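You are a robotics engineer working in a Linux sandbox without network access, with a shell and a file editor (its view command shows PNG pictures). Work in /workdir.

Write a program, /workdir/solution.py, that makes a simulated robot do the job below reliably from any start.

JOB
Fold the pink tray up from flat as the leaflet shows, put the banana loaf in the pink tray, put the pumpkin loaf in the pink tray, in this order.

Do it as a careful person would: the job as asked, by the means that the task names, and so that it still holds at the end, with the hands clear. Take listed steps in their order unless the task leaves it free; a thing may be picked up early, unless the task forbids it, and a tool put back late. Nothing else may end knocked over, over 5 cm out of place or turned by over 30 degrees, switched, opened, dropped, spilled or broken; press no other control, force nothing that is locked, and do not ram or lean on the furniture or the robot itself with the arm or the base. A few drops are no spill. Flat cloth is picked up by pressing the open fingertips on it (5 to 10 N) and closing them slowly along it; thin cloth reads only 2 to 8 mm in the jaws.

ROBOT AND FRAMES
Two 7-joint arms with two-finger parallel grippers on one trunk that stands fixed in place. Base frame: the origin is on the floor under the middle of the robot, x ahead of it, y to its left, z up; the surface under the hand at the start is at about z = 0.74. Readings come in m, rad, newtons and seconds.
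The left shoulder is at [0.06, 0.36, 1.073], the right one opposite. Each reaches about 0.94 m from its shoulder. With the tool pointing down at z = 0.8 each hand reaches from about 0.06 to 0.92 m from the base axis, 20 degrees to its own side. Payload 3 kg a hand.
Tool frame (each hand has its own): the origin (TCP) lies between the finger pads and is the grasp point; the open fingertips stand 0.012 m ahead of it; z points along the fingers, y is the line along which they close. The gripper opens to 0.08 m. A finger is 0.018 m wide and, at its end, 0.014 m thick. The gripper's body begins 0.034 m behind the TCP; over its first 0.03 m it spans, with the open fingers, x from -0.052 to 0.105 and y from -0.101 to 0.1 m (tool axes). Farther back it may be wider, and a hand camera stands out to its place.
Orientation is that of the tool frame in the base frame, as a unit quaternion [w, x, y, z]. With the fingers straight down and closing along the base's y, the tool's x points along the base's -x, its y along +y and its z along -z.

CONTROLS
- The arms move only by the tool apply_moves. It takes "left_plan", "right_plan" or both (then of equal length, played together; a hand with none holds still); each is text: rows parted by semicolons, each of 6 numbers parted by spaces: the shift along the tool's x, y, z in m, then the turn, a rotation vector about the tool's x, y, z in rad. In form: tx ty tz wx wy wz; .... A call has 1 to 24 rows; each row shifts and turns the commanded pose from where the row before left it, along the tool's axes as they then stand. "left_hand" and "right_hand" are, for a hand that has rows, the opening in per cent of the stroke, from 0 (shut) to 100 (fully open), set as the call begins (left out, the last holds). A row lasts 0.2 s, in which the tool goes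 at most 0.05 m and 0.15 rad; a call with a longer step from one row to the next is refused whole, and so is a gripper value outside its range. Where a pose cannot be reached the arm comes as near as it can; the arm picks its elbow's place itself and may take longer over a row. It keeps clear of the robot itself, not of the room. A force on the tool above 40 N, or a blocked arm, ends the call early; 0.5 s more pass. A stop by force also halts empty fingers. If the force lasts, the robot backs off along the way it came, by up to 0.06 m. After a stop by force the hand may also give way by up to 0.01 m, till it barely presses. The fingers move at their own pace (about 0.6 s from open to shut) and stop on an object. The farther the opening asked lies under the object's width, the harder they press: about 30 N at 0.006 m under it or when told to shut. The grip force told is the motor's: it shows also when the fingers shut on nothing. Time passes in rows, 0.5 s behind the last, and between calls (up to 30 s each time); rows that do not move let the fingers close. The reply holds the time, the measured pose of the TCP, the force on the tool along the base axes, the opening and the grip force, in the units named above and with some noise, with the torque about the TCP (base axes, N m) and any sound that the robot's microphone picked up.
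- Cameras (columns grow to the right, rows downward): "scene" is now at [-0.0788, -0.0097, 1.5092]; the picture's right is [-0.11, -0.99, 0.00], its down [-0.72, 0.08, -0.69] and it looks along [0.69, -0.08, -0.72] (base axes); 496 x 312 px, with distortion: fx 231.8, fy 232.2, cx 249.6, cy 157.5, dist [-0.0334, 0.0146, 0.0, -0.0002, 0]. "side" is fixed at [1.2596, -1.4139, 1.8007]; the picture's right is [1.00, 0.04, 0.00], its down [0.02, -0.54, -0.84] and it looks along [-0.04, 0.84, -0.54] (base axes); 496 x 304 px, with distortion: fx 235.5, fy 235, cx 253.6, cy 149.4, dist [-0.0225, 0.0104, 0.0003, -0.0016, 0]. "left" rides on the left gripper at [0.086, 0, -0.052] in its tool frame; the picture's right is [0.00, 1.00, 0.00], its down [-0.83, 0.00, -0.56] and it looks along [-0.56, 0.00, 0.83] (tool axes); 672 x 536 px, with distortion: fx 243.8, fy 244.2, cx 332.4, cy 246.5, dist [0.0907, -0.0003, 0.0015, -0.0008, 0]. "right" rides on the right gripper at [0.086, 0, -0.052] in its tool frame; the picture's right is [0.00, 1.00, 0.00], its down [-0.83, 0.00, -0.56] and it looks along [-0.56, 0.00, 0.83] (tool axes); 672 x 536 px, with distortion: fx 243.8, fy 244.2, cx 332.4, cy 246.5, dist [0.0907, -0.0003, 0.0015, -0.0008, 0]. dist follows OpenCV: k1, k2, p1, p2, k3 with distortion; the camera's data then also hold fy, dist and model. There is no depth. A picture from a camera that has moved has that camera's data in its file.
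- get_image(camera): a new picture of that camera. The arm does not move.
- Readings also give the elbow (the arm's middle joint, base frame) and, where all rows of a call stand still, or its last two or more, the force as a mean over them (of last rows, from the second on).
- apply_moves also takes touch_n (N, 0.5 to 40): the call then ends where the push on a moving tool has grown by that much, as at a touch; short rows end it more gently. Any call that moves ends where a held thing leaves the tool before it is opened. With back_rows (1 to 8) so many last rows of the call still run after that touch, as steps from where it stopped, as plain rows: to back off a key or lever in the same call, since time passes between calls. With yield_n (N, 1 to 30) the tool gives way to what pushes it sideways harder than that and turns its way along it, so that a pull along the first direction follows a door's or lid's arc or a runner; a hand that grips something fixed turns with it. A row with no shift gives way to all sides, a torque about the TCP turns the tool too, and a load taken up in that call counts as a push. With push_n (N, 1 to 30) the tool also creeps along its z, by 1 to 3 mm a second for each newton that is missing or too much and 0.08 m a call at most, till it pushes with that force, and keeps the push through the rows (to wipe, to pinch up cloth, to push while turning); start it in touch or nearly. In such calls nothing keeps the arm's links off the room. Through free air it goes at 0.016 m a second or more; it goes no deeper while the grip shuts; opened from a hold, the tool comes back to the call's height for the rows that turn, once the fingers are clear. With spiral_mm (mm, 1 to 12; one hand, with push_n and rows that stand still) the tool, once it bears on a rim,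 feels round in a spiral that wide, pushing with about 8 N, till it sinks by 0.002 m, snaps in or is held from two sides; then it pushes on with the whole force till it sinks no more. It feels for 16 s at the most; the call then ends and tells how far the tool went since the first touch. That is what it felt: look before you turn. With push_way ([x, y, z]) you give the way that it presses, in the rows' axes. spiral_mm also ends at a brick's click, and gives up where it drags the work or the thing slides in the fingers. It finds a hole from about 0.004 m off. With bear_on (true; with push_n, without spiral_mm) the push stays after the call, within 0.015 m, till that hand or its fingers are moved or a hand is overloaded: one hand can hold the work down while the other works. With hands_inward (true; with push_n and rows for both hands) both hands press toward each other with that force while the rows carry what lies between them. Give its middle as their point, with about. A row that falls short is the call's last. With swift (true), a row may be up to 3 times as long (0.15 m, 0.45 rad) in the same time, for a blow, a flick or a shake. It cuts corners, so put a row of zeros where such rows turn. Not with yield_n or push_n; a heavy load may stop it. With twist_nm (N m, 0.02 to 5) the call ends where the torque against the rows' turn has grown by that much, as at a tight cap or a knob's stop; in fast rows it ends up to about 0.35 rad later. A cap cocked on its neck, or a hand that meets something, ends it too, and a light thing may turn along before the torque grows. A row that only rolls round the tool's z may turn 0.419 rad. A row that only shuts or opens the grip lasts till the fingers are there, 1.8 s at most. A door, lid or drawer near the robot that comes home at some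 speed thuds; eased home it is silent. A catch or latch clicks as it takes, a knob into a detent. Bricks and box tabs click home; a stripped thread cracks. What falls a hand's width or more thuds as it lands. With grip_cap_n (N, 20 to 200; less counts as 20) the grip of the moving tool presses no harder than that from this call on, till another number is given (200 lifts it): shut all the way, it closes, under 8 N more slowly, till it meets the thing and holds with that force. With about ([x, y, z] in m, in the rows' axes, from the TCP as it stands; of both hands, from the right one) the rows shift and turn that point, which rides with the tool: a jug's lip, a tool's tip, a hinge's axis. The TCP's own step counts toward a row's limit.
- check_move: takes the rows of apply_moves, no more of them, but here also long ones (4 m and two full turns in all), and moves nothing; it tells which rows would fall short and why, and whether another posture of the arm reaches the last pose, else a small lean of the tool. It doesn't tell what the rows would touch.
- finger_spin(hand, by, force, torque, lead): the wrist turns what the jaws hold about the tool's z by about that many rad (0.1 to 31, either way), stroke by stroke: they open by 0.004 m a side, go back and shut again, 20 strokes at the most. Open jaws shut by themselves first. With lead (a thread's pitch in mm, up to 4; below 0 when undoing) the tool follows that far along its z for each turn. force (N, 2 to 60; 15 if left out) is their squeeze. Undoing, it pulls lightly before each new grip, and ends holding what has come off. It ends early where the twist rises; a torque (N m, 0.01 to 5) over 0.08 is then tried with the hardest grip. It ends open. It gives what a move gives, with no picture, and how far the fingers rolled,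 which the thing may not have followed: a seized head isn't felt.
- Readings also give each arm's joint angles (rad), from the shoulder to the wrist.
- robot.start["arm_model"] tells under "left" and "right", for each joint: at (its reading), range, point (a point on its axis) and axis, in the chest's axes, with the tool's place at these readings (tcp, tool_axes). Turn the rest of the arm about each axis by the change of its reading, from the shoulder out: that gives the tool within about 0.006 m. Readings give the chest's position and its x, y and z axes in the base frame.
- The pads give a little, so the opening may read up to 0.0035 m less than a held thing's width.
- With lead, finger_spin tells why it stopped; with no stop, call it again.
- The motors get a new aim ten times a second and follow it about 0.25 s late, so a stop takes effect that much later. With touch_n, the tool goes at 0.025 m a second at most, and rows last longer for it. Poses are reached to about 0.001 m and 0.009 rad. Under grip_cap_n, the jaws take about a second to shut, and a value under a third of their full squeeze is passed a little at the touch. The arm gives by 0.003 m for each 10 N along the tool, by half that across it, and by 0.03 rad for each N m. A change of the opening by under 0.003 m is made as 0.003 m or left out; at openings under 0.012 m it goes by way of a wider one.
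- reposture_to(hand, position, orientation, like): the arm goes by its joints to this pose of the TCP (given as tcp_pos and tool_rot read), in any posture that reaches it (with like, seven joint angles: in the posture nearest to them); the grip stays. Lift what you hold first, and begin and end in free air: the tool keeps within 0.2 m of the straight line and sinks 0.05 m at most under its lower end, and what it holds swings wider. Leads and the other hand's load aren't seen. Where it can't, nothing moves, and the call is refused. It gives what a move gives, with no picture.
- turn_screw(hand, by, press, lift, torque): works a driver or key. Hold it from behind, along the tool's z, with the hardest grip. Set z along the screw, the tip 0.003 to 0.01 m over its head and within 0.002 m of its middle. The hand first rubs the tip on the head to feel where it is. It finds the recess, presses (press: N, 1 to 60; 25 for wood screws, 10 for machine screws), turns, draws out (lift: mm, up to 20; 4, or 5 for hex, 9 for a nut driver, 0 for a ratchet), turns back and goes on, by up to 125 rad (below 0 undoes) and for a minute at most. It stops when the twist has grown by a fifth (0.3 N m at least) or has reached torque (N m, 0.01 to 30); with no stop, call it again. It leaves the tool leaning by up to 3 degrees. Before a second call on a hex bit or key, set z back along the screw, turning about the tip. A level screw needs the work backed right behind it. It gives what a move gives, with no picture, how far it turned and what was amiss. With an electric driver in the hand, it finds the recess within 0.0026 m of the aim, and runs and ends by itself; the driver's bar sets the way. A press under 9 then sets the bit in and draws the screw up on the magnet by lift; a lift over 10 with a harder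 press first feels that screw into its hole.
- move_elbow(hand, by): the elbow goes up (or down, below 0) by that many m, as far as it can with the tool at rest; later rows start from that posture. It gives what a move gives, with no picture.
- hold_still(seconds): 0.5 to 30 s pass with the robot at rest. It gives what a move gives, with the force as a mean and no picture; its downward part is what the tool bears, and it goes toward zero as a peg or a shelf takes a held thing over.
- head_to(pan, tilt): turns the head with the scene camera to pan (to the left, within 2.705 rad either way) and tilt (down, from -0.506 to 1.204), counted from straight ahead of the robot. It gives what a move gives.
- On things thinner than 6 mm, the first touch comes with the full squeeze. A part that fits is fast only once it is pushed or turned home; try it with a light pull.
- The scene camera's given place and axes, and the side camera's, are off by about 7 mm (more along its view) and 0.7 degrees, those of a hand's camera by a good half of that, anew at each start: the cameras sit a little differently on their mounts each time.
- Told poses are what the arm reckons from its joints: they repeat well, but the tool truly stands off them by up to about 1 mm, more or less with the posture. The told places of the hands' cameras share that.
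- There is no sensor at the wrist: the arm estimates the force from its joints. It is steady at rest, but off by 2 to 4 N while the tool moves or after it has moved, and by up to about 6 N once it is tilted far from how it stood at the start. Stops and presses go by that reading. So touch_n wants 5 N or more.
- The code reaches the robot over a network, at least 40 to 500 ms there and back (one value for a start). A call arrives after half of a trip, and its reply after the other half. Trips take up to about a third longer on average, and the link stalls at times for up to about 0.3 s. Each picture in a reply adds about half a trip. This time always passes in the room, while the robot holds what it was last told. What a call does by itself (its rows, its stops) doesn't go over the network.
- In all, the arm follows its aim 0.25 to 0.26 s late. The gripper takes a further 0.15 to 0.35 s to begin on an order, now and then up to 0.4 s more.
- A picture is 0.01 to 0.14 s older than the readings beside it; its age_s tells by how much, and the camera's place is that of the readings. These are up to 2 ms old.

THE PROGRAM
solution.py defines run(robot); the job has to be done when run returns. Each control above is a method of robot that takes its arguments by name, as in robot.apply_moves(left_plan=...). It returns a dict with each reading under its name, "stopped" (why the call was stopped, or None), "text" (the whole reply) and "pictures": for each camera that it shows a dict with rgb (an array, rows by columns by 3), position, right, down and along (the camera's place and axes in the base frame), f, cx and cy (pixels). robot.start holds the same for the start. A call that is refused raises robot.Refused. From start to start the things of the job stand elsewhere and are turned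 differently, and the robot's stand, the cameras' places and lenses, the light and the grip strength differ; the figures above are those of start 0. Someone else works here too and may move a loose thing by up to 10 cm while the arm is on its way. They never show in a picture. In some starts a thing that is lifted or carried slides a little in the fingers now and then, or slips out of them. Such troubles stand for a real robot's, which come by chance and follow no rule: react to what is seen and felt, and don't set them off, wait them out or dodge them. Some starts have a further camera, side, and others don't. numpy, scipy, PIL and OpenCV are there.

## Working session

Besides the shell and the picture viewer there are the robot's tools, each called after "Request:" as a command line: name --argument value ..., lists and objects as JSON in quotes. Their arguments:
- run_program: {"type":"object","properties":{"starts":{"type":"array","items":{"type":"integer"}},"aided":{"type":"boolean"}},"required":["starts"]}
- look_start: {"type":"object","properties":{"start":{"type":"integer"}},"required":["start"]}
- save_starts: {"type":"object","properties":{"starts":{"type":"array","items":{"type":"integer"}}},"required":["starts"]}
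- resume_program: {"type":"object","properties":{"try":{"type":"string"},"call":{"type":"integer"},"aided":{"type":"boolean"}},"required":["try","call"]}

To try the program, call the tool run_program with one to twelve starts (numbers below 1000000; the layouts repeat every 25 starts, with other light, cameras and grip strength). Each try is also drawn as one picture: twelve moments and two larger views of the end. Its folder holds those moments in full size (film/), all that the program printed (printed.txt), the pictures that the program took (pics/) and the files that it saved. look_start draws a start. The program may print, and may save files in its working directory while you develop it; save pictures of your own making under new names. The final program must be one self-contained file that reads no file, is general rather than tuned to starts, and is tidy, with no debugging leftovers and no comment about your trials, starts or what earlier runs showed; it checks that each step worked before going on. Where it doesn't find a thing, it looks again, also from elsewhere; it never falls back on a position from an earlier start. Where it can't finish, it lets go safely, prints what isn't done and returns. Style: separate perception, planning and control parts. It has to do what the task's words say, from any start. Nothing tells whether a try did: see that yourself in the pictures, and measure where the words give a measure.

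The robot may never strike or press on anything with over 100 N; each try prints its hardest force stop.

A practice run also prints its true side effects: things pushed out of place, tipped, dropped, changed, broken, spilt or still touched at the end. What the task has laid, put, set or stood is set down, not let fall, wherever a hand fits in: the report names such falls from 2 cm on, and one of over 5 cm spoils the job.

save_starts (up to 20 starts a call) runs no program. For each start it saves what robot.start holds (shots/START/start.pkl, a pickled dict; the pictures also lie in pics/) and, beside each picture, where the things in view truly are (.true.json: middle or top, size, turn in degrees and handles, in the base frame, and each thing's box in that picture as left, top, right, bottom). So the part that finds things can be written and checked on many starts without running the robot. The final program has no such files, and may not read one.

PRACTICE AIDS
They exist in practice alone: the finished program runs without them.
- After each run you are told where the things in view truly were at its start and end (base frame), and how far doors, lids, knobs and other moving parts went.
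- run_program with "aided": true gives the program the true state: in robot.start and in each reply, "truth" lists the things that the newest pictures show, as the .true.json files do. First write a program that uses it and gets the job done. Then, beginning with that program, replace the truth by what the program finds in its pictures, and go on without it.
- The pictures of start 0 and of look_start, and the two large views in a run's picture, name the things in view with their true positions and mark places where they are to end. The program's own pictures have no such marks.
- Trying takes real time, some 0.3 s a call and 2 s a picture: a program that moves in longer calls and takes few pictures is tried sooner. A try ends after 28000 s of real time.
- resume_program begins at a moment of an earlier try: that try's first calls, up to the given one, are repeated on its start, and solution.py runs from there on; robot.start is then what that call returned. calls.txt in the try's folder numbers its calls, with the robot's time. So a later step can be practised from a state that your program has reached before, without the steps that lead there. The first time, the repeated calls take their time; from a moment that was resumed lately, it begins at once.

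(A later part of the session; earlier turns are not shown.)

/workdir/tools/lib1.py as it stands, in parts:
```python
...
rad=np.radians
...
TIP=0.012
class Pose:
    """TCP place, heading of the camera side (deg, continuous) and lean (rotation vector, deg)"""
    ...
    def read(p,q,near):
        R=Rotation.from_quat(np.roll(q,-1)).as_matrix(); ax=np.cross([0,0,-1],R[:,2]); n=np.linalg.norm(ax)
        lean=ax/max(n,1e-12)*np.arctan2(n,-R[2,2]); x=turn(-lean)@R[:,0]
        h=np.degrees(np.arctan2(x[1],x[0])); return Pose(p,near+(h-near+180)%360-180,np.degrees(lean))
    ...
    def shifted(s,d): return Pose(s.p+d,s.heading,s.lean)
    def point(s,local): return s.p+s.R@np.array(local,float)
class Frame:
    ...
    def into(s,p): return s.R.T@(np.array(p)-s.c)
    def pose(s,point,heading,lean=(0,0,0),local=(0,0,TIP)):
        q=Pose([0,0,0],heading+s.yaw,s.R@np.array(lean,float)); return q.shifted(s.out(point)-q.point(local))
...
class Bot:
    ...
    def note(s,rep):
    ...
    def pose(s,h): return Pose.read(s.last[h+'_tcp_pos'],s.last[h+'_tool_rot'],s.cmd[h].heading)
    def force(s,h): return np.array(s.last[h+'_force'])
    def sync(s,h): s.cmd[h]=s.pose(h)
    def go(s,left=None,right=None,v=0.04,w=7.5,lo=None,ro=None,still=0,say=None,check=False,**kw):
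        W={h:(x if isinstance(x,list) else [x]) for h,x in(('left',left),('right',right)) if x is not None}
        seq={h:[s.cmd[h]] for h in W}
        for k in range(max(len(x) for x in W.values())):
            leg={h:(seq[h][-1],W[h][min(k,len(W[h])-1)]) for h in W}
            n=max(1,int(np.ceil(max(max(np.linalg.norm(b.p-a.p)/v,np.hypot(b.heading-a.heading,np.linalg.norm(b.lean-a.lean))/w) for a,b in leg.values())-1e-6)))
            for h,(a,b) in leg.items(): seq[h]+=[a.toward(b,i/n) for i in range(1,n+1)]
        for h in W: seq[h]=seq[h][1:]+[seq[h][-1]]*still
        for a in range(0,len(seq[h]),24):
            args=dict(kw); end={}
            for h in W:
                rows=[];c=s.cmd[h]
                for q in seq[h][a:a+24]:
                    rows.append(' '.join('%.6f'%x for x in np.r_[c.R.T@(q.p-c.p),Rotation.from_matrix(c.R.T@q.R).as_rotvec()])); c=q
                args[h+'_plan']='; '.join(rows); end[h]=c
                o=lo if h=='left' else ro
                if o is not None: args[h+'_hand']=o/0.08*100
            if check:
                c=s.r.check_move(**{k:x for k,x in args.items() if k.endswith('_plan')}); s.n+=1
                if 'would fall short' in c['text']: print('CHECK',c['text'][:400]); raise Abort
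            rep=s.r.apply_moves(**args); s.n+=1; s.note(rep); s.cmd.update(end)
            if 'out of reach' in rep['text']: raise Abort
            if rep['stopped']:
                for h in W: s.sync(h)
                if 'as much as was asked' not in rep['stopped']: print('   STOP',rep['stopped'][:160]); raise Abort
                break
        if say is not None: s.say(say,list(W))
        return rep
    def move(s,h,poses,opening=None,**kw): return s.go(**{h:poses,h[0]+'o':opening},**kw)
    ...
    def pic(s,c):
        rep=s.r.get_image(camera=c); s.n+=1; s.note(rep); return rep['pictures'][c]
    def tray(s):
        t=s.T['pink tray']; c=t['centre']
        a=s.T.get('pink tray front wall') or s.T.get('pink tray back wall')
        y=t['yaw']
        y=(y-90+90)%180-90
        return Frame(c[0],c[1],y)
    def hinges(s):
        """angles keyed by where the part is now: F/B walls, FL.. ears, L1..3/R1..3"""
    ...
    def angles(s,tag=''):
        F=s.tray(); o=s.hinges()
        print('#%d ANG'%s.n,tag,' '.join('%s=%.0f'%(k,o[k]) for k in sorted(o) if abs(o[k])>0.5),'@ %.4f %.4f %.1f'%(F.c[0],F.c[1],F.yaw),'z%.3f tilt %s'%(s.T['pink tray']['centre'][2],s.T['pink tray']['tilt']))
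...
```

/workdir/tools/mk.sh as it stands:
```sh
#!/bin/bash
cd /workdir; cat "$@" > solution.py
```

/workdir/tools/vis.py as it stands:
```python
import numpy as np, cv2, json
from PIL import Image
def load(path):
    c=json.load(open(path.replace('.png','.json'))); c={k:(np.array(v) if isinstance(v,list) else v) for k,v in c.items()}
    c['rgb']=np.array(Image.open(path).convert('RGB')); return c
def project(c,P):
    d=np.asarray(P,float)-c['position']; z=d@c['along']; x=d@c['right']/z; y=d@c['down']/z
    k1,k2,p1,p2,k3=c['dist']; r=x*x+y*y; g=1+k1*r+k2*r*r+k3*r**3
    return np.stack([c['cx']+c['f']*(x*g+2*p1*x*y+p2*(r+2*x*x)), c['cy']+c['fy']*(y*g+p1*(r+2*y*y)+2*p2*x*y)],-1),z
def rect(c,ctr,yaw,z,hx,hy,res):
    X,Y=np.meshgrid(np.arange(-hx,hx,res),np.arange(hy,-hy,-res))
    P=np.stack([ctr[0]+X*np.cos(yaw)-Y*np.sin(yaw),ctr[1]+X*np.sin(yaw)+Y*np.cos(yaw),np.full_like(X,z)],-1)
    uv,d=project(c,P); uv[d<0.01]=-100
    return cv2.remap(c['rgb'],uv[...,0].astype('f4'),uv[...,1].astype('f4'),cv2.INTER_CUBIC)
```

Request:
run_program --starts '[0]' --aided true

```text
start 0: the program ran to its end; ended at 124 s after 72 calls; force stops 0; side effects: none; picture: runs/016_start0/film.png
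truly, at the start (base frame, m): pink tray middle [0.682, 0.131, 0.741], turned -91.0 degrees; banana loaf middle [0.662, -0.221, 0.771], turned 102.0 degrees; pink tray inside top [0.686, 0.131, 0.743], turned -91.0 degrees; pumpkin loaf middle [0.572, -0.239, 0.771], turned 102.0 degrees; loaf board middle [0.617, -0.23, 0.744], turned 102.0 degrees; pink tray left front ear middle [0.58, 0.248, 0.741], turned to 0.0 degrees (shut 90.0, open 0.0); pink tray left outer wall middle [0.684, 0.241, 0.741], turned to 0.0 degrees (shut 90.0, open 0.0); pink tray left wall top middle [0.684, 0.271, 0.741], turned to 0.0 degrees (shut 90.0, open 0.0); pink tray left inner wall middle [0.685, 0.3, 0.741], turned to 0.0 degrees (shut 90.0, open 0.0); pink tray front wall middle [0.577, 0.132, 0.741], turned to 0.0 degrees (shut 90.0, open 0.0); pink tray left back ear middle [0.788, 0.245, 0.741], turned to 0.0 degrees (shut 90.0, open 0.0); pink tray right front ear middle [0.577, 0.017, 0.741], turned to 0.0 degrees (shut 90.0, open 0.0); pink tray back wall middle [0.788, 0.129, 0.741], turned to -0.0 degrees (shut 90.0, open 0.0); pink tray right inner wall middle [0.68, -0.038, 0.741], turned to 0.0 degrees (shut 90.0, open 0.0); pink tray right outer wall middle [0.681, 0.021, 0.741], turned to 0.0 degrees (shut 90.0, open 0.0); pink tray right wall top middle [0.681, -0.009, 0.741], turned to 0.0 degrees (shut 90.0, open 0.0)
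truly, at the end (base frame, m): pink tray middle [0.719, 0.13, 0.741], turned -95.0 degrees; banana loaf middle [0.662, -0.221, 0.771], turned 102.0 degrees; pink tray inside top [0.723, 0.13, 0.743], turned -95.0 degrees; pumpkin loaf middle [0.572, -0.239, 0.771], turned 102.0 degrees; pink tray right outer wall middle [0.71, 0.021, 0.742], turned to 0.0 degrees (shut 90.0, open 0.0); pink tray front wall middle [0.614, 0.14, 0.742], turned to 0.0 degrees (shut 90.0, open 0.0); pink tray back wall middle [0.825, 0.121, 0.742], turned to 0.0 degrees (shut 90.0, open 0.0); pink tray left outer wall middle [0.729, 0.24, 0.742], turned to 0.0 degrees (shut 90.0, open 0.0); pink tray right wall top middle [0.707, -0.009, 0.742], turned to -0.0 degrees (shut 90.0, open 0.0); pink tray left wall top middle [0.732, 0.27, 0.742], turned to 0.0 degrees (shut 90.0, open 0.0); pink tray right front ear middle [0.605, 0.025, 0.742], turned to 0.0 degrees (shut 90.0, open 0.0); pink tray right back ear middle [0.813, 0.006, 0.742], turned to 0.0 degrees (shut 90.0, open 0.0); pink tray right inner wall middle [0.704, -0.038, 0.742], turned to -0.0 degrees (shut 90.0, open 0.0); pink tray left front ear middle [0.626, 0.255, 0.742], turned to 0.0 degrees (shut 90.0, open 0.0); pink tray left back ear middle [0.834, 0.236, 0.742], turned to 0.0 degrees (shut 90.0, open 0.0); pink tray left inner wall middle [0.735, 0.299, 0.742], turned to -0.0 degrees (shut 90.0, open 0.0)
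truly, parts that move: pink tray left front ear turns from 90 (shut) to 0 (open) degrees: 0 at the start, 0 to 0 on the way, 0 at the end; pink tray left outer wall turns from 90 (shut) to 0 (open) degrees: 0 at the start, 0 to 0 on the way, 0 at the end; pink tray left wall top turns from 90 (shut) to 0 (open) degrees: 0 at the start, 0 to 0 on the way, 0 at the end; pink tray left inner wall turns from 90 (shut) to 0 (open) degrees: 0 at the start, 0 to 0 on the way, -0 at the end; pink tray front wall turns from 90 (shut) to 0 (open) degrees: 0 at the start, 0 to 0 on the way, 0 at the end; pink tray left back ear turns from 90 (shut) to 0 (open) degrees: 0 at the start, 0 to 0 on the way, 0 at the end; pink tray right front ear turns from 90 (shut) to 0 (open) degrees: 0 at the start, 0 to 0 on the way, 0 at the end; pink tray back wall turns from 90 (shut) to 0 (open) degrees: -0 at the start, -0 to -0 on the way, 0 at the end
0.08 (0, -10, 0) 3 N=5.0 72% 1deg N=5.3| 67% -1deg N=6.4| 78% 0deg N=4.6| 65% 0deg N=7.4|
0.08 (0, 10, 0) 3 N=5.2 65% 1deg N=5.0| 62% 0deg N=4.0| 78% -1deg N=8.8| 62% 0deg N=7.5|
0 (0, -10, 0) 3 N=4.8 90% 0deg N=4.7| 88% 0deg N=6.2| 92% -1deg N=5.5| 85% 0deg N=4.2|
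0 (8, -10, 0) 3 N=5.7 95% 0deg N=3.4| 95% -1deg N=1.7| 97% 1deg N=3.9| 95% 0deg N=4.5|
0 (8, -10, 0) 6 N=9.5 93% -1deg N=7.0| 93% 0deg N=13.3| 98% 0deg N=9.7| 93% 0deg N=4.3|
0.08 (0, -10, 0) 6 N=11.0 85% 1deg N=9.5| 75% -1deg N=11.1| 90% -1deg N=11.6| 67% 0deg N=17.4|
0.08 (0, -20, 0) 1.5 N=-0.8 40% 0deg N=2.0| 40% -1deg N=2.2| 53% -1deg N=8.3| 57% 1deg N=5.3|
0 (0, 0, 0) 3 N=6.1 87% 1deg N=3.7| 90% -1deg N=5.9| 85% 0deg N=6.4| 70% 0deg N=6.7|
```

```bash
cd /workdir
cat > tools/e5.py <<'EOF'
def touch(b,h,F,pt,heading,lean=(0,0,0),local=(0,0,TIP),op=None):
    b.move(h,F.pose([pt[0],pt[1],0.05],heading,lean,local),opening=op); b.move(h,F.pose([pt[0],pt[1],0.011],heading,lean,local),still=2)
    b.move(h,F.pose([pt[0],pt[1],-0.005],heading,lean,local),v=0.002,touch_n=5)
    return b.cmd[h].point(local)[2]-F.c[2]
def main(robot):
    b=Bot(robot); F=b.tray()
    b.go(left=b.cmd['left'].shifted([-0.1,0.05,0]))
    lean=(0,8,0)
    touch(b,'right',F,[0,-0.125],180,lean,op=0.08)
    b.go(right=b.cmd['right'].shifted([0,0,-0.009]),v=0.002,say='hold')
    for name,heading,local,y in (('side',180,(-0.009,0,TIP),0.02),('outer',90,(0,0.014,TIP),0.0),('corner',135,(-0.009,0.014,TIP),0.02)):
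      for dz,delta in ((0,0.5),(0,1.5),(0,3),(0,5),(0.7,2)):
        F=b.tray()
        z=touch(b,'left',F,[-0.14,y],heading,local=local,op=0)+dz/1e3
        R=0.051-delta/1e3; P=lambda a:F.pose([-0.079-R*np.cos(rad(a)),y,z+R*np.sin(rad(a))],heading,local=local)
        b.go(left=[P(0)],v=0.004); f0=b.force('left')
        b.go(left=[P(5),P(10),P(15)],v=0.003); G=b.tray()
        print(name,dz,delta,'z',round(z*1e3,1),f0,b.force('left'),b.force('right'),'angle',b.hinges()['F'],'moved',F.into(G.c)[:2]*1e3,G.yaw-F.yaw)
        b.go(left=F.pose([-0.145,y,0.015],heading,local=local),v=0.01)
        if b.hinges()['F']>0.5:
            b.go(left=[F.pose([-0.145,y,0.03],heading,local=local),F.pose([-0.115,y,0.03],heading),F.pose([-0.115,y,0.002],heading)],v=0.01,still=2)
            b.go(left=F.pose([-0.115,y,0.03],heading)); b.angles()
EOF
tools/mk.sh tools/lib1.py tools/e5.py; python3 - <<'EOF'
import sys; sys.path.insert(0,'/workdir/tools')
exec(open('/workdir/tools/lib1.py').read())
print(Pose([0,0,0],90).R, Pose([0,0,0],180).R, Pose([0,0,0],135).R@[-0.009,0.014,0], Pose([0,0,0],180,(0,8,0)).R@[0.1,0,0])
EOF
```

```text
[[ 0.  1.  0.]
 [ 1. -0.  0.]
 [ 0.  0. -1.]] [[-1.  0.  0.]
 [ 0.  1.  0.]
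 [ 0.  0. -1.]] [0.0163 0.0035 0.    ] [-0.099   0.      0.0139]
```

Request:
run_program --starts '[0]' --aided true

```text
start 0: the program ran to its end; ended at 136 s after 95 calls; force stops 0; side effects: sale tray right inner is still touched; picture: runs/017_start0/film.png
truly, at the start (base frame, m): pink tray middle [0.682, 0.131, 0.741], turned -91.0 degrees; banana loaf middle [0.662, -0.221, 0.771], turned 102.0 degrees; pink tray inside top [0.686, 0.131, 0.743], turned -91.0 degrees; pumpkin loaf middle [0.572, -0.239, 0.771], turned 102.0 degrees; loaf board middle [0.617, -0.23, 0.744], turned 102.0 degrees; pink tray left front ear middle [0.58, 0.248, 0.741], turned to 0.0 degrees (shut 90.0, open 0.0); pink tray left outer wall middle [0.684, 0.241, 0.741], turned to 0.0 degrees (shut 90.0, open 0.0); pink tray left wall top middle [0.684, 0.271, 0.741], turned to 0.0 degrees (shut 90.0, open 0.0); pink tray left inner wall middle [0.685, 0.3, 0.741], turned to 0.0 degrees (shut 90.0, open 0.0); pink tray front wall middle [0.577, 0.132, 0.741], turned to 0.0 degrees (shut 90.0, open 0.0); pink tray left back ear middle [0.788, 0.245, 0.741], turned to 0.0 degrees (shut 90.0, open 0.0); pink tray right front ear middle [0.577, 0.017, 0.741], turned to 0.0 degrees (shut 90.0, open 0.0); pink tray back wall middle [0.788, 0.129, 0.741], turned to -0.0 degrees (shut 90.0, open 0.0); pink tray right inner wall middle [0.68, -0.038, 0.741], turned to 0.0 degrees (shut 90.0, open 0.0); pink tray right outer wall middle [0.681, 0.021, 0.741], turned to 0.0 degrees (shut 90.0, open 0.0); pink tray right wall top middle [0.681, -0.009, 0.741], turned to 0.0 degrees (shut 90.0, open 0.0)
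truly, at the end (base frame, m): pink tray middle [0.739, 0.132, 0.742], turned -91.0 degrees; banana loaf middle [0.662, -0.221, 0.771], turned 102.0 degrees; pink tray inside top [0.743, 0.132, 0.743], turned -91.0 degrees; pumpkin loaf middle [0.572, -0.239, 0.771], turned 102.0 degrees; pink tray right front ear middle [0.632, 0.018, 0.742], turned to 0.0 degrees (shut 90.0, open 0.0); pink tray right wall top middle [0.736, -0.008, 0.742], turned to -0.0 degrees (shut 90.0, open 0.0); pink tray right outer wall middle [0.736, 0.022, 0.742], turned to -0.0 degrees (shut 90.0, open 0.0); pink tray front wall middle [0.633, 0.134, 0.742], turned to 0.0 degrees (shut 90.0, open 0.0); pink tray right inner wall middle [0.735, -0.037, 0.741], turned to 0.0 degrees (shut 90.0, open 0.0); pink tray left front ear middle [0.637, 0.249, 0.742], turned to 0.0 degrees (shut 90.0, open 0.0); pink tray right back ear middle [0.841, 0.014, 0.742], turned to 0.0 degrees (shut 90.0, open 0.0); pink tray left outer wall middle [0.741, 0.242, 0.742], turned to 0.0 degrees (shut 90.0, open 0.0); pink tray back wall middle [0.844, 0.13, 0.742], turned to 0.0 degrees (shut 90.0, open 0.0); pink tray left wall top middle [0.741, 0.272, 0.741], turned to 0.0 degrees (shut 90.0, open 0.0); pink tray left inner wall middle [0.742, 0.301, 0.741], turned to 0.0 degrees (shut 90.0, open 0.0); loaf board middle [0.617, -0.23, 0.744], turned 102.0 degrees
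truly, parts that move: pink tray left front ear turns from 90 (shut) to 0 (open) degrees: 0 at the start, 0 to 0 on the way, 0 at the end; pink tray left outer wall turns from 90 (shut) to 0 (open) degrees: 0 at the start, 0 to 0 on the way, 0 at the end; pink tray left wall top turns from 90 (shut) to 0 (open) degrees: 0 at the start, 0 to 0 on the way, 0 at the end; pink tray left inner wall turns from 90 (shut) to 0 (open) degrees: 0 at the start, 0 to 0 on the way, 0 at the end; pink tray front wall turns from 90 (shut) to 0 (open) degrees: 0 at the start, 0 to 0 on the way, 0 at the end; pink tray left back ear turns from 90 (shut) to 0 (open) degrees: 0 at the start, 0 to 0 on the way, 0 at the end; pink tray right front ear turns from 90 (shut) to 0 (open) degrees: 0 at the start, 0 to 0 on the way, 0 at the end; pink tray back wall turns from 90 (shut) to 0 (open) degrees: -0 at the start, -0 to -0 on the way, 0 at the end
#5 hold t=8.3 r p=[0.6829 0.0063 0.7563] err=[0.9 0.6 8.6] F=[-5.4 -3.8 15.9] op=0.0800/0 
side 0 0.5 z 0.4 [-3.4 -0.3  1.5] [ 0.7  0.3 -2.1] [ 0.6 -1.2  0.2] angle 0.0 moved [1.9822 1.0348] 0.0
side 0 1.5 z 0.3 [0.4 1.3 1. ] [ 1.2  2.2 -1.8] [ 0.8 -0.9 -0.5] angle -0.0 moved [2.9995 0.0524] 0.0
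side 0 3 z 0.5 [0.  0.2 0.2] [ 0.6  1.4 -1.7] [ 0.5 -0.7 -0.1] angle -0.0 moved [3.9994 0.0698] 0.0
side 0 5 z 0.5 [-0.8  1.1 -1.5] [-1.4  1.  -1.2] [ 0.7 -0.3 -1. ] angle -0.0 moved [ 6.0165 -0.8951] 0.0
side 0.7 2 z 1.2 [-0.1 -0.2 -2.1] [ 0.8 -0.2 -1.1] [ 1.1 -1.  -0.5] angle -0.0 moved [2.9995 0.0524] 0.0
outer 0 0.5 z 0.4 [ 1.1  0.2 -2. ] [ 1.5  0.5 -2.4] [ 0.7 -0.3 -0.7] angle -0.0 moved [1.9822 1.0348] 0.0
outer 0 1.5 z 0.5 [-1.5 -0.5 -1. ] [0.6 0.3 1.2] [ 0.7 -0.7 -1. ] angle 0.0 moved [3.9994 0.0698] 0.0
outer 0 3 z 0.3 [ 2.5  0.8 -0.9] [ 1.   1.6 -1.6] [-0.1 -1.7 -0.1] angle -0.0 moved [3.9994 0.0698] 0.0
outer 0 5 z 0.3 [0.1 0.3 0. ] [ 0.1 -1.4 -1.9] [-0.1 -1.4 -0.5] angle -0.0 moved [5.9991 0.1047] 0.0
outer 0.7 2 z 1.2 [-0.6  0.6 -0.8] [ 0.3  1.  -1.5] [ 0.1 -1.2 -0.9] angle -0.0 moved [2.9995 0.0524] 0.0
corner 0 0.5 z 0.6 [ 0.1 -0.2  0.1] [-1.1  0.2 -2.2] [ 0.8 -0.9 -1.2] angle -0.0 moved [0.9998 0.0175] 0.0
corner 0 1.5 z 0.6 [-0.9 -0.3 -2.4] [-1.1  0.  -2.4] [ 0.8 -0.5 -0.7] angle -0.0 moved [2.9995 0.0524] 0.0
corner 0 3 z 0.7 [ 0.5  1.7 -1.1] [ 1.3  0.2 -1.5] [ 0.7 -1.  -0.8] angle -0.0 moved [3.9994 0.0698] 0.0
corner 0 5 z 0.5 [-3.9  2.1  4.8] [-1.9  2.2  0. ] [ 0.7 -0.4 -1.3] angle -0.0 moved [5.9991 0.1047] 0.0
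corner 0.7 2 z 1.1 [ 0.2 -0.1 -0.9] [ 0.7  0.2 -1. ] [ 0.9 -0.6 -0.8] angle 0.0 moved [3.9994 0.0698] 0.0
```

```bash
cd /workdir
python3 - <<'EOF'
s=open('/workdir/tools/lib1.py').read()
s=s.replace("for h in W: s.sync(h)\n                if 'as much","for h in s.cmd: s.sync(h)\n                if 'as much")
open('/workdir/tools/lib1.py','w').write(s)
s=open('/workdir/tools/e5.py').read()
s=s.replace("    b.go(right=b.cmd['right'].shifted([0,0,-0.009]),v=0.002,say='hold')\n","")
s=s.replace("        R=0.051-delta","        b.go(right=b.cmd['right'].shifted([0,0,-0.009]),v=0.003); F=b.tray()\n        R=0.051-delta")
s=s.replace("((0,0.5),(0,1.5),(0,3),(0,5),(0.7,2))","((0,0),(0,1.5),(0,3),(0,5),(0.7,2))")
s=s.replace("b.go(left=F.pose([-0.115,y,0.03],heading)); b.angles()","b.go(left=F.pose([-0.115,y,0.03],heading)); print('back to',b.hinges()['F'])")
open('/workdir/tools/e5.py','w').write(s)
EOF
tools/mk.sh tools/lib1.py tools/e5.py
```

```text
(no output)
```

Request:
run_program --starts '[0]' --aided true

```text
start 0: the program ran to its end; ended at 175 s after 121 calls; force stops 0; side effects: sale tray is still touched; sale tray right inner is still touched; picture: runs/018_start0/film.png
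truly, at the start (base frame, m): pink tray middle [0.682, 0.131, 0.741], turned -91.0 degrees; banana loaf middle [0.662, -0.221, 0.771], turned 102.0 degrees; pink tray inside top [0.686, 0.131, 0.743], turned -91.0 degrees; pumpkin loaf middle [0.572, -0.239, 0.771], turned 102.0 degrees; loaf board middle [0.617, -0.23, 0.744], turned 102.0 degrees; pink tray left front ear middle [0.58, 0.248, 0.741], turned to 0.0 degrees (shut 90.0, open 0.0); pink tray left outer wall middle [0.684, 0.241, 0.741], turned to 0.0 degrees (shut 90.0, open 0.0); pink tray left wall top middle [0.684, 0.271, 0.741], turned to 0.0 degrees (shut 90.0, open 0.0); pink tray left inner wall middle [0.685, 0.3, 0.741], turned to 0.0 degrees (shut 90.0, open 0.0); pink tray front wall middle [0.577, 0.132, 0.741], turned to 0.0 degrees (shut 90.0, open 0.0); pink tray left back ear middle [0.788, 0.245, 0.741], turned to 0.0 degrees (shut 90.0, open 0.0); pink tray right front ear middle [0.577, 0.017, 0.741], turned to 0.0 degrees (shut 90.0, open 0.0); pink tray back wall middle [0.788, 0.129, 0.741], turned to -0.0 degrees (shut 90.0, open 0.0); pink tray right inner wall middle [0.68, -0.038, 0.741], turned to 0.0 degrees (shut 90.0, open 0.0); pink tray right outer wall middle [0.681, 0.021, 0.741], turned to 0.0 degrees (shut 90.0, open 0.0); pink tray right wall top middle [0.681, -0.009, 0.741], turned to 0.0 degrees (shut 90.0, open 0.0)
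truly, at the end (base frame, m): pink tray middle [0.741, 0.141, 0.742], turned -98.0 degrees; banana loaf middle [0.662, -0.221, 0.771], turned 102.0 degrees; pink tray inside top [0.745, 0.141, 0.743], turned -98.0 degrees; pumpkin loaf middle [0.572, -0.239, 0.771], turned 102.0 degrees; pink tray right outer wall middle [0.726, 0.032, 0.741], turned to -0.0 degrees (shut 90.0, open 0.0); pink tray right wall top middle [0.722, 0.003, 0.741], turned to -0.1 degrees (shut 90.0, open 0.0); pink tray right inner wall middle [0.718, -0.026, 0.741], turned to 0.1 degrees (shut 90.0, open 0.0); pink tray front wall middle [0.636, 0.155, 0.741], turned to -0.0 degrees (shut 90.0, open 0.0); pink tray right front ear middle [0.622, 0.041, 0.742], turned to 1.1 degrees (shut 90.0, open 0.0); pink tray right back ear middle [0.829, 0.013, 0.742], turned to 1.1 degrees (shut 90.0, open 0.0); pink tray left front ear middle [0.653, 0.27, 0.742], turned to 0.1 degrees (shut 90.0, open 0.0); pink tray back wall middle [0.845, 0.127, 0.742], turned to 0.0 degrees (shut 90.0, open 0.0); pink tray left outer wall middle [0.755, 0.25, 0.742], turned to 0.1 degrees (shut 90.0, open 0.0); pink tray left wall top middle [0.759, 0.28, 0.742], turned to -0.1 degrees (shut 90.0, open 0.0); pink tray left inner wall middle [0.763, 0.309, 0.742], turned to -0.0 degrees (shut 90.0, open 0.0); pink tray left back ear middle [0.859, 0.242, 0.742], turned to 0.2 degrees (shut 90.0, open 0.0)
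truly, parts that move: pink tray left front ear turns from 90 (shut) to 0 (open) degrees: 0 at the start, -0.1 to 0.1 on the way, 0.1 at the end; pink tray left outer wall turns from 90 (shut) to 0 (open) degrees: 0 at the start, 0 to 0.1 on the way, 0.1 at the end; pink tray left wall top turns from 90 (shut) to 0 (open) degrees: 0 at the start, -0.1 to 0 on the way, -0.1 at the end; pink tray left inner wall turns from 90 (shut) to 0 (open) degrees: 0 at the start, -0.1 to 0 on the way, -0 at the end; pink tray front wall turns from 90 (shut) to 0 (open) degrees: 0 at the start, 0 to 9.8 on the way, -0 at the end; pink tray left back ear turns from 90 (shut) to 0 (open) degrees: 0 at the start, -1.6 to 0.4 on the way, 0.2 at the end; pink tray right front ear turns from 90 (shut) to 0 (open) degrees: 0 at the start, 0 to 2.4 on the way, 1.1 at the end; pink tray back wall turns from 90 (shut) to 0 (open) degrees: -0 at the start, -0 to -0 on the way, 0 at the end
side 0 0 z 0.3 [-2.1  0.6 -0.2] [-1.3 -0.2 -1.7] [-3.  -1.9 13.9] angle 0.9 moved [0.9824 1.0173] 0.0
back to -0.0
side 0 1.5 z 0.8 [-1.6  0.9 -0.3] [-0.1  0.8 -0.7] [-2.6 -2.1 14.6] angle 1.2 moved [1.9822 1.0348] 0.0
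back to -0.0
side 0 3 z 0.6 [-5.3  3.   0.9] [ 2.   0.1 -1.2] [ 0.  -1.7 14.4] angle 1.3 moved [2.9995 0.0524] -1.0
back to -0.0
side 0 5 z 0.5 [-5.6  1.5 -0.4] [ 1.6  0.4 -2. ] [ 0.7 -1.  12.9] angle 1.3 moved [4.997  0.1745] -1.0
back to -0.0
side 0.7 2 z 1.2 [-3.6  1.2 -0.7] [2.2 0.  0.3] [ 0.1 -1.1 12.8] angle 1.3 moved [1.9973 0.1047] 0.0
back to -0.0
outer 0 0 z 0.4 [-1.5  0.1 -0.1] [ 0.1 -0.1 -1.1] [-2.2 -1.  13.1] angle 0.4 moved [0.9986 0.0523] 0.0
outer 0 1.5 z 0.3 [-2.   3.4 -1. ] [-1.8  3.8 -4.8] [-2.1 -1.4 13.1] angle 8.2 moved [2.9959 0.157 ] -1.0
outer 0 3 z 0.4 [-6.   0.2  1.4] [-1.7  1.6 -4.1] [-1.4 -1.9 14.6] angle 7.8 moved [ 3.0624 -0.7883] 0.0
outer 0 5 z 0.5 [-5.5  1.1  0.2] [-3.4  0.6 -3.6] [ 1.3 -1.3 13.1] angle 7.6 moved [3.9903 0.279 ] -1.0
outer 0.7 2 z 1.0 [-4.4  3.3 -1.8] [ 0.6  1.  -1.9] [-1.4 -1.6 12.7] angle 0.2 moved [2.9886 0.2615] -1.0
corner 0 0 z 0.4 [0.6 1.8 0.1] [-0.1  1.5 -2.6] [-2.7 -1.5 13.5] angle 0.7 moved [0.9945 0.1045] 0.0
back to -0.0
corner 0 1.5 z 0.6 [-2.7  0.3  0.1] [-2.9  1.1 -3.6] [-1.  -1.8 13.7] angle 6.5 moved [1.989  0.2091] 0.0
corner 0 3 z 0.4 [-5.6  3.6  2.7] [-2.7  1.9 -2.2] [-0.5 -3.1 13.4] angle 6.2 moved [2.9836 0.3136] -1.0
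corner 0 5 z 0.5 [-8.6  2.8  0. ] [-4.7  2.6 -4.3] [ 0.2 -2.4 13.1] angle 9.8 moved [2.9776 0.3656] 0.0
corner 0.7 2 z 1.2 [-3.7  0.8  0.7] [-2.1  0.6 -4.8] [-1.6 -2.7 13.8] angle 9.8 moved [1.9851 0.2437] -1.0
```

```bash
cd /workdir
cat > tools/v1.py <<'EOF'
import sys; sys.path.insert(0,'/workdir/tools')
from vis import *
ims=[]
for i,c in ((0,'left'),(0,'scene'),(5,'scene'),(8,'scene'),(2,'scene'),(10,'left')):
    cam=load(f'/workdir/shots/{i}/pics/000_{c}.png')
    im=rect(cam,(0.7,0.0),-np.pi/2,0.74,0.65,0.4,0.0025)
    for x in(0.4,0.5,0.6,0.8,0.9): 
        r=int((1.1-x)/0.0025); cv2.line(im,(0,r),(15,r),(0,255,0),1); cv2.putText(im,str(x),(16,r+4),0,0.35,(0,255,0))
    ims.append(im)
Image.fromarray(np.vstack([np.hstack(ims[0:2]),np.hstack(ims[2:4]),np.hstack(ims[4:6])])).save('/workdir/tmp/a.png')
cam=load('/workdir/shots/0/pics/000_left.png')
xs=np.arange(0.44,0.52,0.002); uv,_=project(cam,np.c_[xs,np.full_like(xs,0.2),np.full_like(xs,0.74)])
print([(round(x,3),int(cam['rgb'][int(v),int(u),0])) for x,(u,v) in zip(xs,uv) if v>=0])
EOF
python3 tools/v1.py
```

```text
[(np.float64(0.46), 49), (np.float64(0.462), 53), (np.float64(0.464), 51), (np.float64(0.466), 51), (np.float64(0.468), 45), (np.float64(0.47), 42), (np.float64(0.472), 42), (np.float64(0.474), 53), (np.float64(0.476), 135), (np.float64(0.478), 147), (np.float64(0.48), 146), (np.float64(0.482), 145), (np.float64(0.484), 142), (np.float64(0.486), 135), (np.float64(0.488), 133), (np.float64(0.49), 130), (np.float64(0.492), 127), (np.float64(0.494), 127), (np.float64(0.496), 125), (np.float64(0.498), 127), (np.float64(0.5), 131), (np.float64(0.502), 129), (np.float64(0.504), 130), (np.float64(0.506), 130), (np.float64(0.508), 133), (np.float64(0.51), 136), (np.float64(0.512), 136), (np.float64(0.514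), 137), (np.float64(0.516), 139), (np.float64(0.518), 140), (np.float64(0.52), 141)]
```

View /workdir/tmp/a.png

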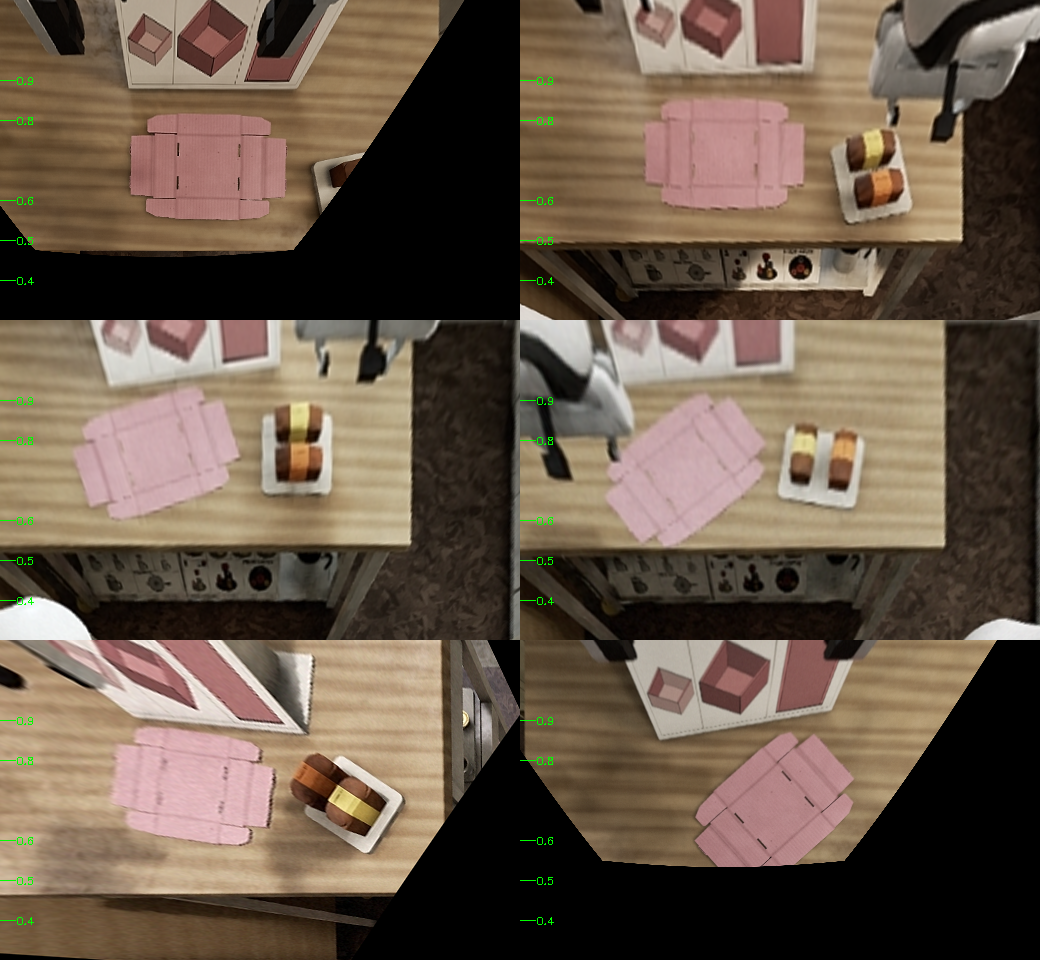

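```bash
cd /workdir; cat > tools/prim.py <<'EOF'
EDGE=0.475
def touch(b,h,F,pt,heading,lean=(0,0,0),local=(0,0,TIP),op=None,high=0.09):
    b.move(h,F.pose([pt[0],pt[1],high],heading,lean,local),opening=op,check=True); b.move(h,F.pose([pt[0],pt[1],0.016],heading,lean,local),still=2,v=0.025,check=True)
    b.move(h,F.pose([pt[0],pt[1],-0.005],heading,lean,local),v=0.002,touch_n=5)
def up(b,h,dz=0.09):
    b.move(h,b.cmd[h].shifted([0,0,dz]),v=0.025)
def park(b,h,F):
    s=1 if h=='left' else -1
    b.move(h,Pose([0.45,F.c[1]+s*0.33,0.95],180))
def drag(b,x,y):
    F=b.tray(); touch(b,'left',F,[0,0],180-F.yaw,(8,-10,0),op=0)
    p=b.cmd['left'].shifted([0,0,-0.003]); b.go(left=p,v=0.002)
    for i in range(2):
        F=b.tray(); p=p.shifted([x-F.c[0],y-F.c[1],0]); b.go(left=p,v=0.006)
    up(b,'left'); b.angles('dragged')
def hold_floor(b,F,x=0.02,y=-0.05):
    touch(b,'right',F,[x,y],180,(20,6,0),local=(0,-0.014,TIP),op=0)
    b.go(right=b.cmd['right'].shifted([0,0,-0.009]),v=0.003,say='hold')
def wall(b,top=150,verbose=True):
    F=b.tray(); y=0.062; op=0.05; loc=(0,-op/2,TIP)
    def P(a,lean,r=0.04): return F.pose([-0.079-r*np.cos(rad(a)),y,0.0015+r*np.sin(rad(a))],90,(0,-lean,0),loc)
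    b.go(left=F.pose([-0.16,y,0.08],90,(0,-35,0),loc),lo=op,check=True)
    hold_floor(b,F)
    b.go(left=[F.pose([-0.16,y,-0.015],90,(0,-35,0),loc),F.pose([-0.118,y,-0.018],90,(0,-35,0),loc)],v=0.02,check=True)
    for a,l in ((0,35),(20,35),(40,35),(60,28),(80,15),(100,5),(120,0),(135,0),(top,0)):
        b.go(left=P(a,l),v=0.006,w=4,check=True)
        if verbose: b.angles('%d F=%s H=%s'%(a,b.force('left').round(1),b.force('right').round(1)))
    b.note(b.r.hold_still(seconds=5)); b.n+=1
    b.go(left=[P(a,0) for a in (130,110,90,65)],v=0.008); up(b,'left',0.06); up(b,'right'); park(b,'right',F); b.angles('wall')
def rotate(b,deg,x,y,side=180,heading=90):
    """pinch the wall that faces `side` in the tray frame and turn the blank"""
    F=b.tray(); a=b.hinges()['F' if side==180 else 'B']; s=-1 if side==180 else 1; r=0.036
    P=lambda F,dz=0:F.pose([s*(0.079+r*np.cos(rad(a))),0,r*np.sin(rad(a))+0.0015+dz],heading,(0,s*(90-a),0),(0,0,0))
    b.go(left=P(F,0.06),lo=0.04,check=True); b.go(left=P(F),v=0.015); b.go(left=P(F),lo=0,still=2,say='pinch'); b.angles('pinched')
    G=Frame(x,y,F.yaw+deg); n=int(abs(deg)/10)+1
    b.go(left=[P(Frame(*(F.c+(G.c-F.c)*t)[:2],F.yaw+deg*t),0.001) for t in np.linspace(0,1,n+1)],v=0.012,w=6,say='turned',check=True)
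    b.go(left=P(G),lo=0.04,still=2); up(b,'left',0.07); b.angles('rotated')
EOF
cat > tools/e6.py <<'EOF'
def main(robot):
    b=Bot(robot); y0=0.12
    drag(b,EDGE+0.092,y0)
    wall(b,150)
    rotate(b,180-b.tray().yaw,EDGE+0.092,y0)
    wall(b,140,False)
    b.pic('left')
EOF
tools/mk.sh tools/lib1.py tools/prim.py tools/e6.py
```

```text
(no output)
```

Request:
run_program --starts '[0]' --aided true

```text
start 0: the program ran to its end; ended at 36 s after 32 calls; force stops 0; side effects: sale tray is still touched; sale tray front is still touched; picture: runs/019_start0/film.png
truly, at the start (base frame, m): pink tray middle [0.682, 0.131, 0.741], turned -91.0 degrees; banana loaf middle [0.662, -0.221, 0.771], turned 102.0 degrees; pink tray inside top [0.686, 0.131, 0.743], turned -91.0 degrees; pumpkin loaf middle [0.572, -0.239, 0.771], turned 102.0 degrees; loaf board middle [0.617, -0.23, 0.744], turned 102.0 degrees; pink tray left front ear middle [0.58, 0.248, 0.741], turned to 0.0 degrees (shut 90.0, open 0.0); pink tray left outer wall middle [0.684, 0.241, 0.741], turned to 0.0 degrees (shut 90.0, open 0.0); pink tray left wall top middle [0.684, 0.271, 0.741], turned to 0.0 degrees (shut 90.0, open 0.0); pink tray left inner wall middle [0.685, 0.3, 0.741], turned to 0.0 degrees (shut 90.0, open 0.0); pink tray front wall middle [0.577, 0.132, 0.741], turned to 0.0 degrees (shut 90.0, open 0.0); pink tray left back ear middle [0.788, 0.245, 0.741], turned to 0.0 degrees (shut 90.0, open 0.0); pink tray right front ear middle [0.577, 0.017, 0.741], turned to 0.0 degrees (shut 90.0, open 0.0); pink tray back wall middle [0.788, 0.129, 0.741], turned to -0.0 degrees (shut 90.0, open 0.0); pink tray right inner wall middle [0.68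, -0.038, 0.741], turned to 0.0 degrees (shut 90.0, open 0.0); pink tray right outer wall middle [0.681, 0.021, 0.741], turned to 0.0 degrees (shut 90.0, open 0.0); pink tray right wall top middle [0.681, -0.009, 0.741], turned to 0.0 degrees (shut 90.0, open 0.0)
truly, at the end (base frame, m): pink tray middle [0.572, 0.122, 0.741], turned -94.0 degrees; banana loaf middle [0.662, -0.221, 0.771], turned 102.0 degrees; pink tray inside top [0.576, 0.122, 0.743], turned -94.0 degrees; pumpkin loaf middle [0.572, -0.239, 0.771], turned 102.0 degrees; pink tray front wall middle [0.491, 0.128, 0.768], turned to 86.2 degrees (shut 90.0, open 0.0); pink tray left front ear middle [0.5, 0.244, 0.767], turned to 0.0 degrees (shut 90.0, open 0.0); pink tray right outer wall middle [0.563, 0.013, 0.742], turned to 0.8 degrees (shut 90.0, open 0.0); pink tray back wall middle [0.677, 0.114, 0.742], turned to 0.8 degrees (shut 90.0, open 0.0); pink tray left outer wall middle [0.58, 0.232, 0.742], turned to 0.0 degrees (shut 90.0, open 0.0); pink tray right wall top middle [0.561, -0.017, 0.742], turned to 0.0 degrees (shut 90.0, open 0.0); pink tray right back ear middle [0.667, -0.001, 0.743], turned to 1.2 degrees (shut 90.0, open 0.0); pink tray left wall top middle [0.582, 0.262, 0.742], turned to 0.0 degrees (shut 90.0, open 0.0); pink tray right front ear middle [0.483, 0.013, 0.767], turned to 0.0 degrees (shut 90.0, open 0.0); pink tray right inner wall middle [0.559, -0.046, 0.743], turned to -0.0 degrees (shut 90.0, open 0.0); pink tray left inner wall middle [0.584, 0.291, 0.742], turned to 0.0 degrees (shut 90.0, open 0.0); pink tray left back ear middle [0.684, 0.23, 0.742], turned to 0.0 degrees (shut 90.0, open 0.0)
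truly, parts that move: pink tray left front ear turns from 90 (shut) to 0 (open) degrees: 0 at the start, 0 to 0 on the way, 0 at the end; pink tray left outer wall turns from 90 (shut) to 0 (open) degrees: 0 at the start, 0 to 0 on the way, 0 at the end; pink tray left wall top turns from 90 (shut) to 0 (open) degrees: 0 at the start, 0 to 0 on the way, 0 at the end; pink tray left inner wall turns from 90 (shut) to 0 (open) degrees: 0 at the start, 0 to 0 on the way, 0 at the end; pink tray front wall turns from 90 (shut) to 0 (open) degrees: 0 at the start, 0 to 86.2 on the way, 86.2 at the end; pink tray left back ear turns from 90 (shut) to 0 (open) degrees: 0 at the start, 0 to 0 on the way, 0 at the end; pink tray right front ear turns from 90 (shut) to 0 (open) degrees: 0 at the start, 0 to 0 on the way, 0 at the end; pink tray back wall turns from 90 (shut) to 0 (open) degrees: -0 at the start, -0 to 0.8 on the way, 0.8 at the end
#9 ANG dragged  @ 0.5660 0.1200 -1.0 z0.741 tilt 0
#17 hold t=25.1 r p=[0.5876 0.0791 0.7568] err=[0.1 0.1 6.3] F=[-3.9 -4.3 12.8] op=0.0000/23 
#21 ANG 0 F=[ 2.3  0.2 -5.2] H=[-3.3 -4.3 13.8] F=13 @ 0.5660 0.1200 -1.0 z0.743 tilt 1
#23 ANG 20 F=[-0.2  2.9 -5.7] H=[-1.2 -1.  14.3] B=1 BR=1 F=24 R1=1 @ 0.5680 0.1210 -2.0 z0.743 tilt 1
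#25 ANG 40 F=[ 0.2  2.4 -6.1] H=[-1.1 -1.3 14.3] B=1 BR=1 F=39 R1=1 @ 0.5680 0.1210 -2.0 z0.743 tilt 1
#27 ANG 60 F=[-1.3  2.4 -3.9] H=[ 1.1  0.6 11.4] B=1 BR=1 F=57 R1=1 @ 0.5690 0.1220 -2.0 z0.742 tilt 0
#29 ANG 80 F=[-5.1  4.7 -2.3] H=[ 3.2  1.6 11.9] B=1 BR=1 F=72 R1=1 @ 0.5700 0.1220 -3.0 z0.742 tilt 0
#31 ANG 100 F=[-3.9  1.8 -1.7] H=[ 3.4 -0.2 12.7] B=1 BR=1 F=86 R1=1 @ 0.5720 0.1220 -4.0 z0.741 tilt 0
CHECK left hand would fall short: row 1, 2, 3 (row 1: joint 5, 6 at its end (1 is at the shoulder); short by 0.005 m and 0.035 rad; another posture of the arm reaches the last pose)
abort
```

```bash
cd /workdir; python3 - <<'EOF'
s=open('/workdir/tools/prim.py').read()
a=s.index('def hold_floor'); c=s.index('def rotate')
s=s[:a]+'''def J(b,h): return np.round(b.last[h+'_joint angles'],1).tolist()
def hold_floor(b,F,x=0.02,y=0.05):
    touch(b,'left',F,[x,y],180,(-20,6,0),local=(0,0.014,TIP),op=0)
    b.go(left=b.cmd['left'].shifted([0,0,-0.011]),v=0.003,say='hold')
def wall(b,top=150,verbose=True):
    F=b.tray(); y=-0.062; op=0.05; loc=(0,op/2,TIP); L=28
    def P(a,lean,r=0.04): return F.pose([-0.079-r*np.cos(rad(a)),y,0.0015+r*np.sin(rad(a))],270,(0,-lean,0),loc)
    hold_floor(b,F)
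    b.go(right=F.pose([-0.16,y,0.08],270,(0,-L,0),loc),ro=op,check=True)
    b.go(right=[F.pose([-0.16,y,-0.018],270,(0,-L,0),loc),F.pose([-0.12,y,-0.022],270,(0,-L,0),loc)],v=0.02,check=True)
    path=((0,L),(20,L),(40,L),(60,L),(80,15),(100,5),(120,0),(135,0),(top,0))
    if verbose:
      for a,l in path:
        b.go(right=P(a,l),v=0.006,w=4,check=True); b.angles('%d F=%s H=%s %s'%(a,b.force('right').round(1),b.force('left').round(1),J(b,'right')))
    else: b.go(right=[P(a,l) for a,l in path],v=0.008,w=5,check=True); b.angles('top')
    b.note(b.r.hold_still(seconds=5)); b.n+=1
    b.go(right=[P(a,0) for a in (130,110,90,65)],v=0.008); up(b,'right',0.06); up(b,'left'); park(b,'right',F); b.angles('wall')
'''+s[c:]
open('/workdir/tools/prim.py','w').write(s)
EOF
sed -i 's/y0=0.12/y0=0.19/; s/wall(b,150)/wall(b,155)/; s/wall(b,140,False)/wall(b,165,False)/' tools/e6.py
tools/mk.sh tools/lib1.py tools/prim.py tools/e6.py
```

```text
(no output)
```

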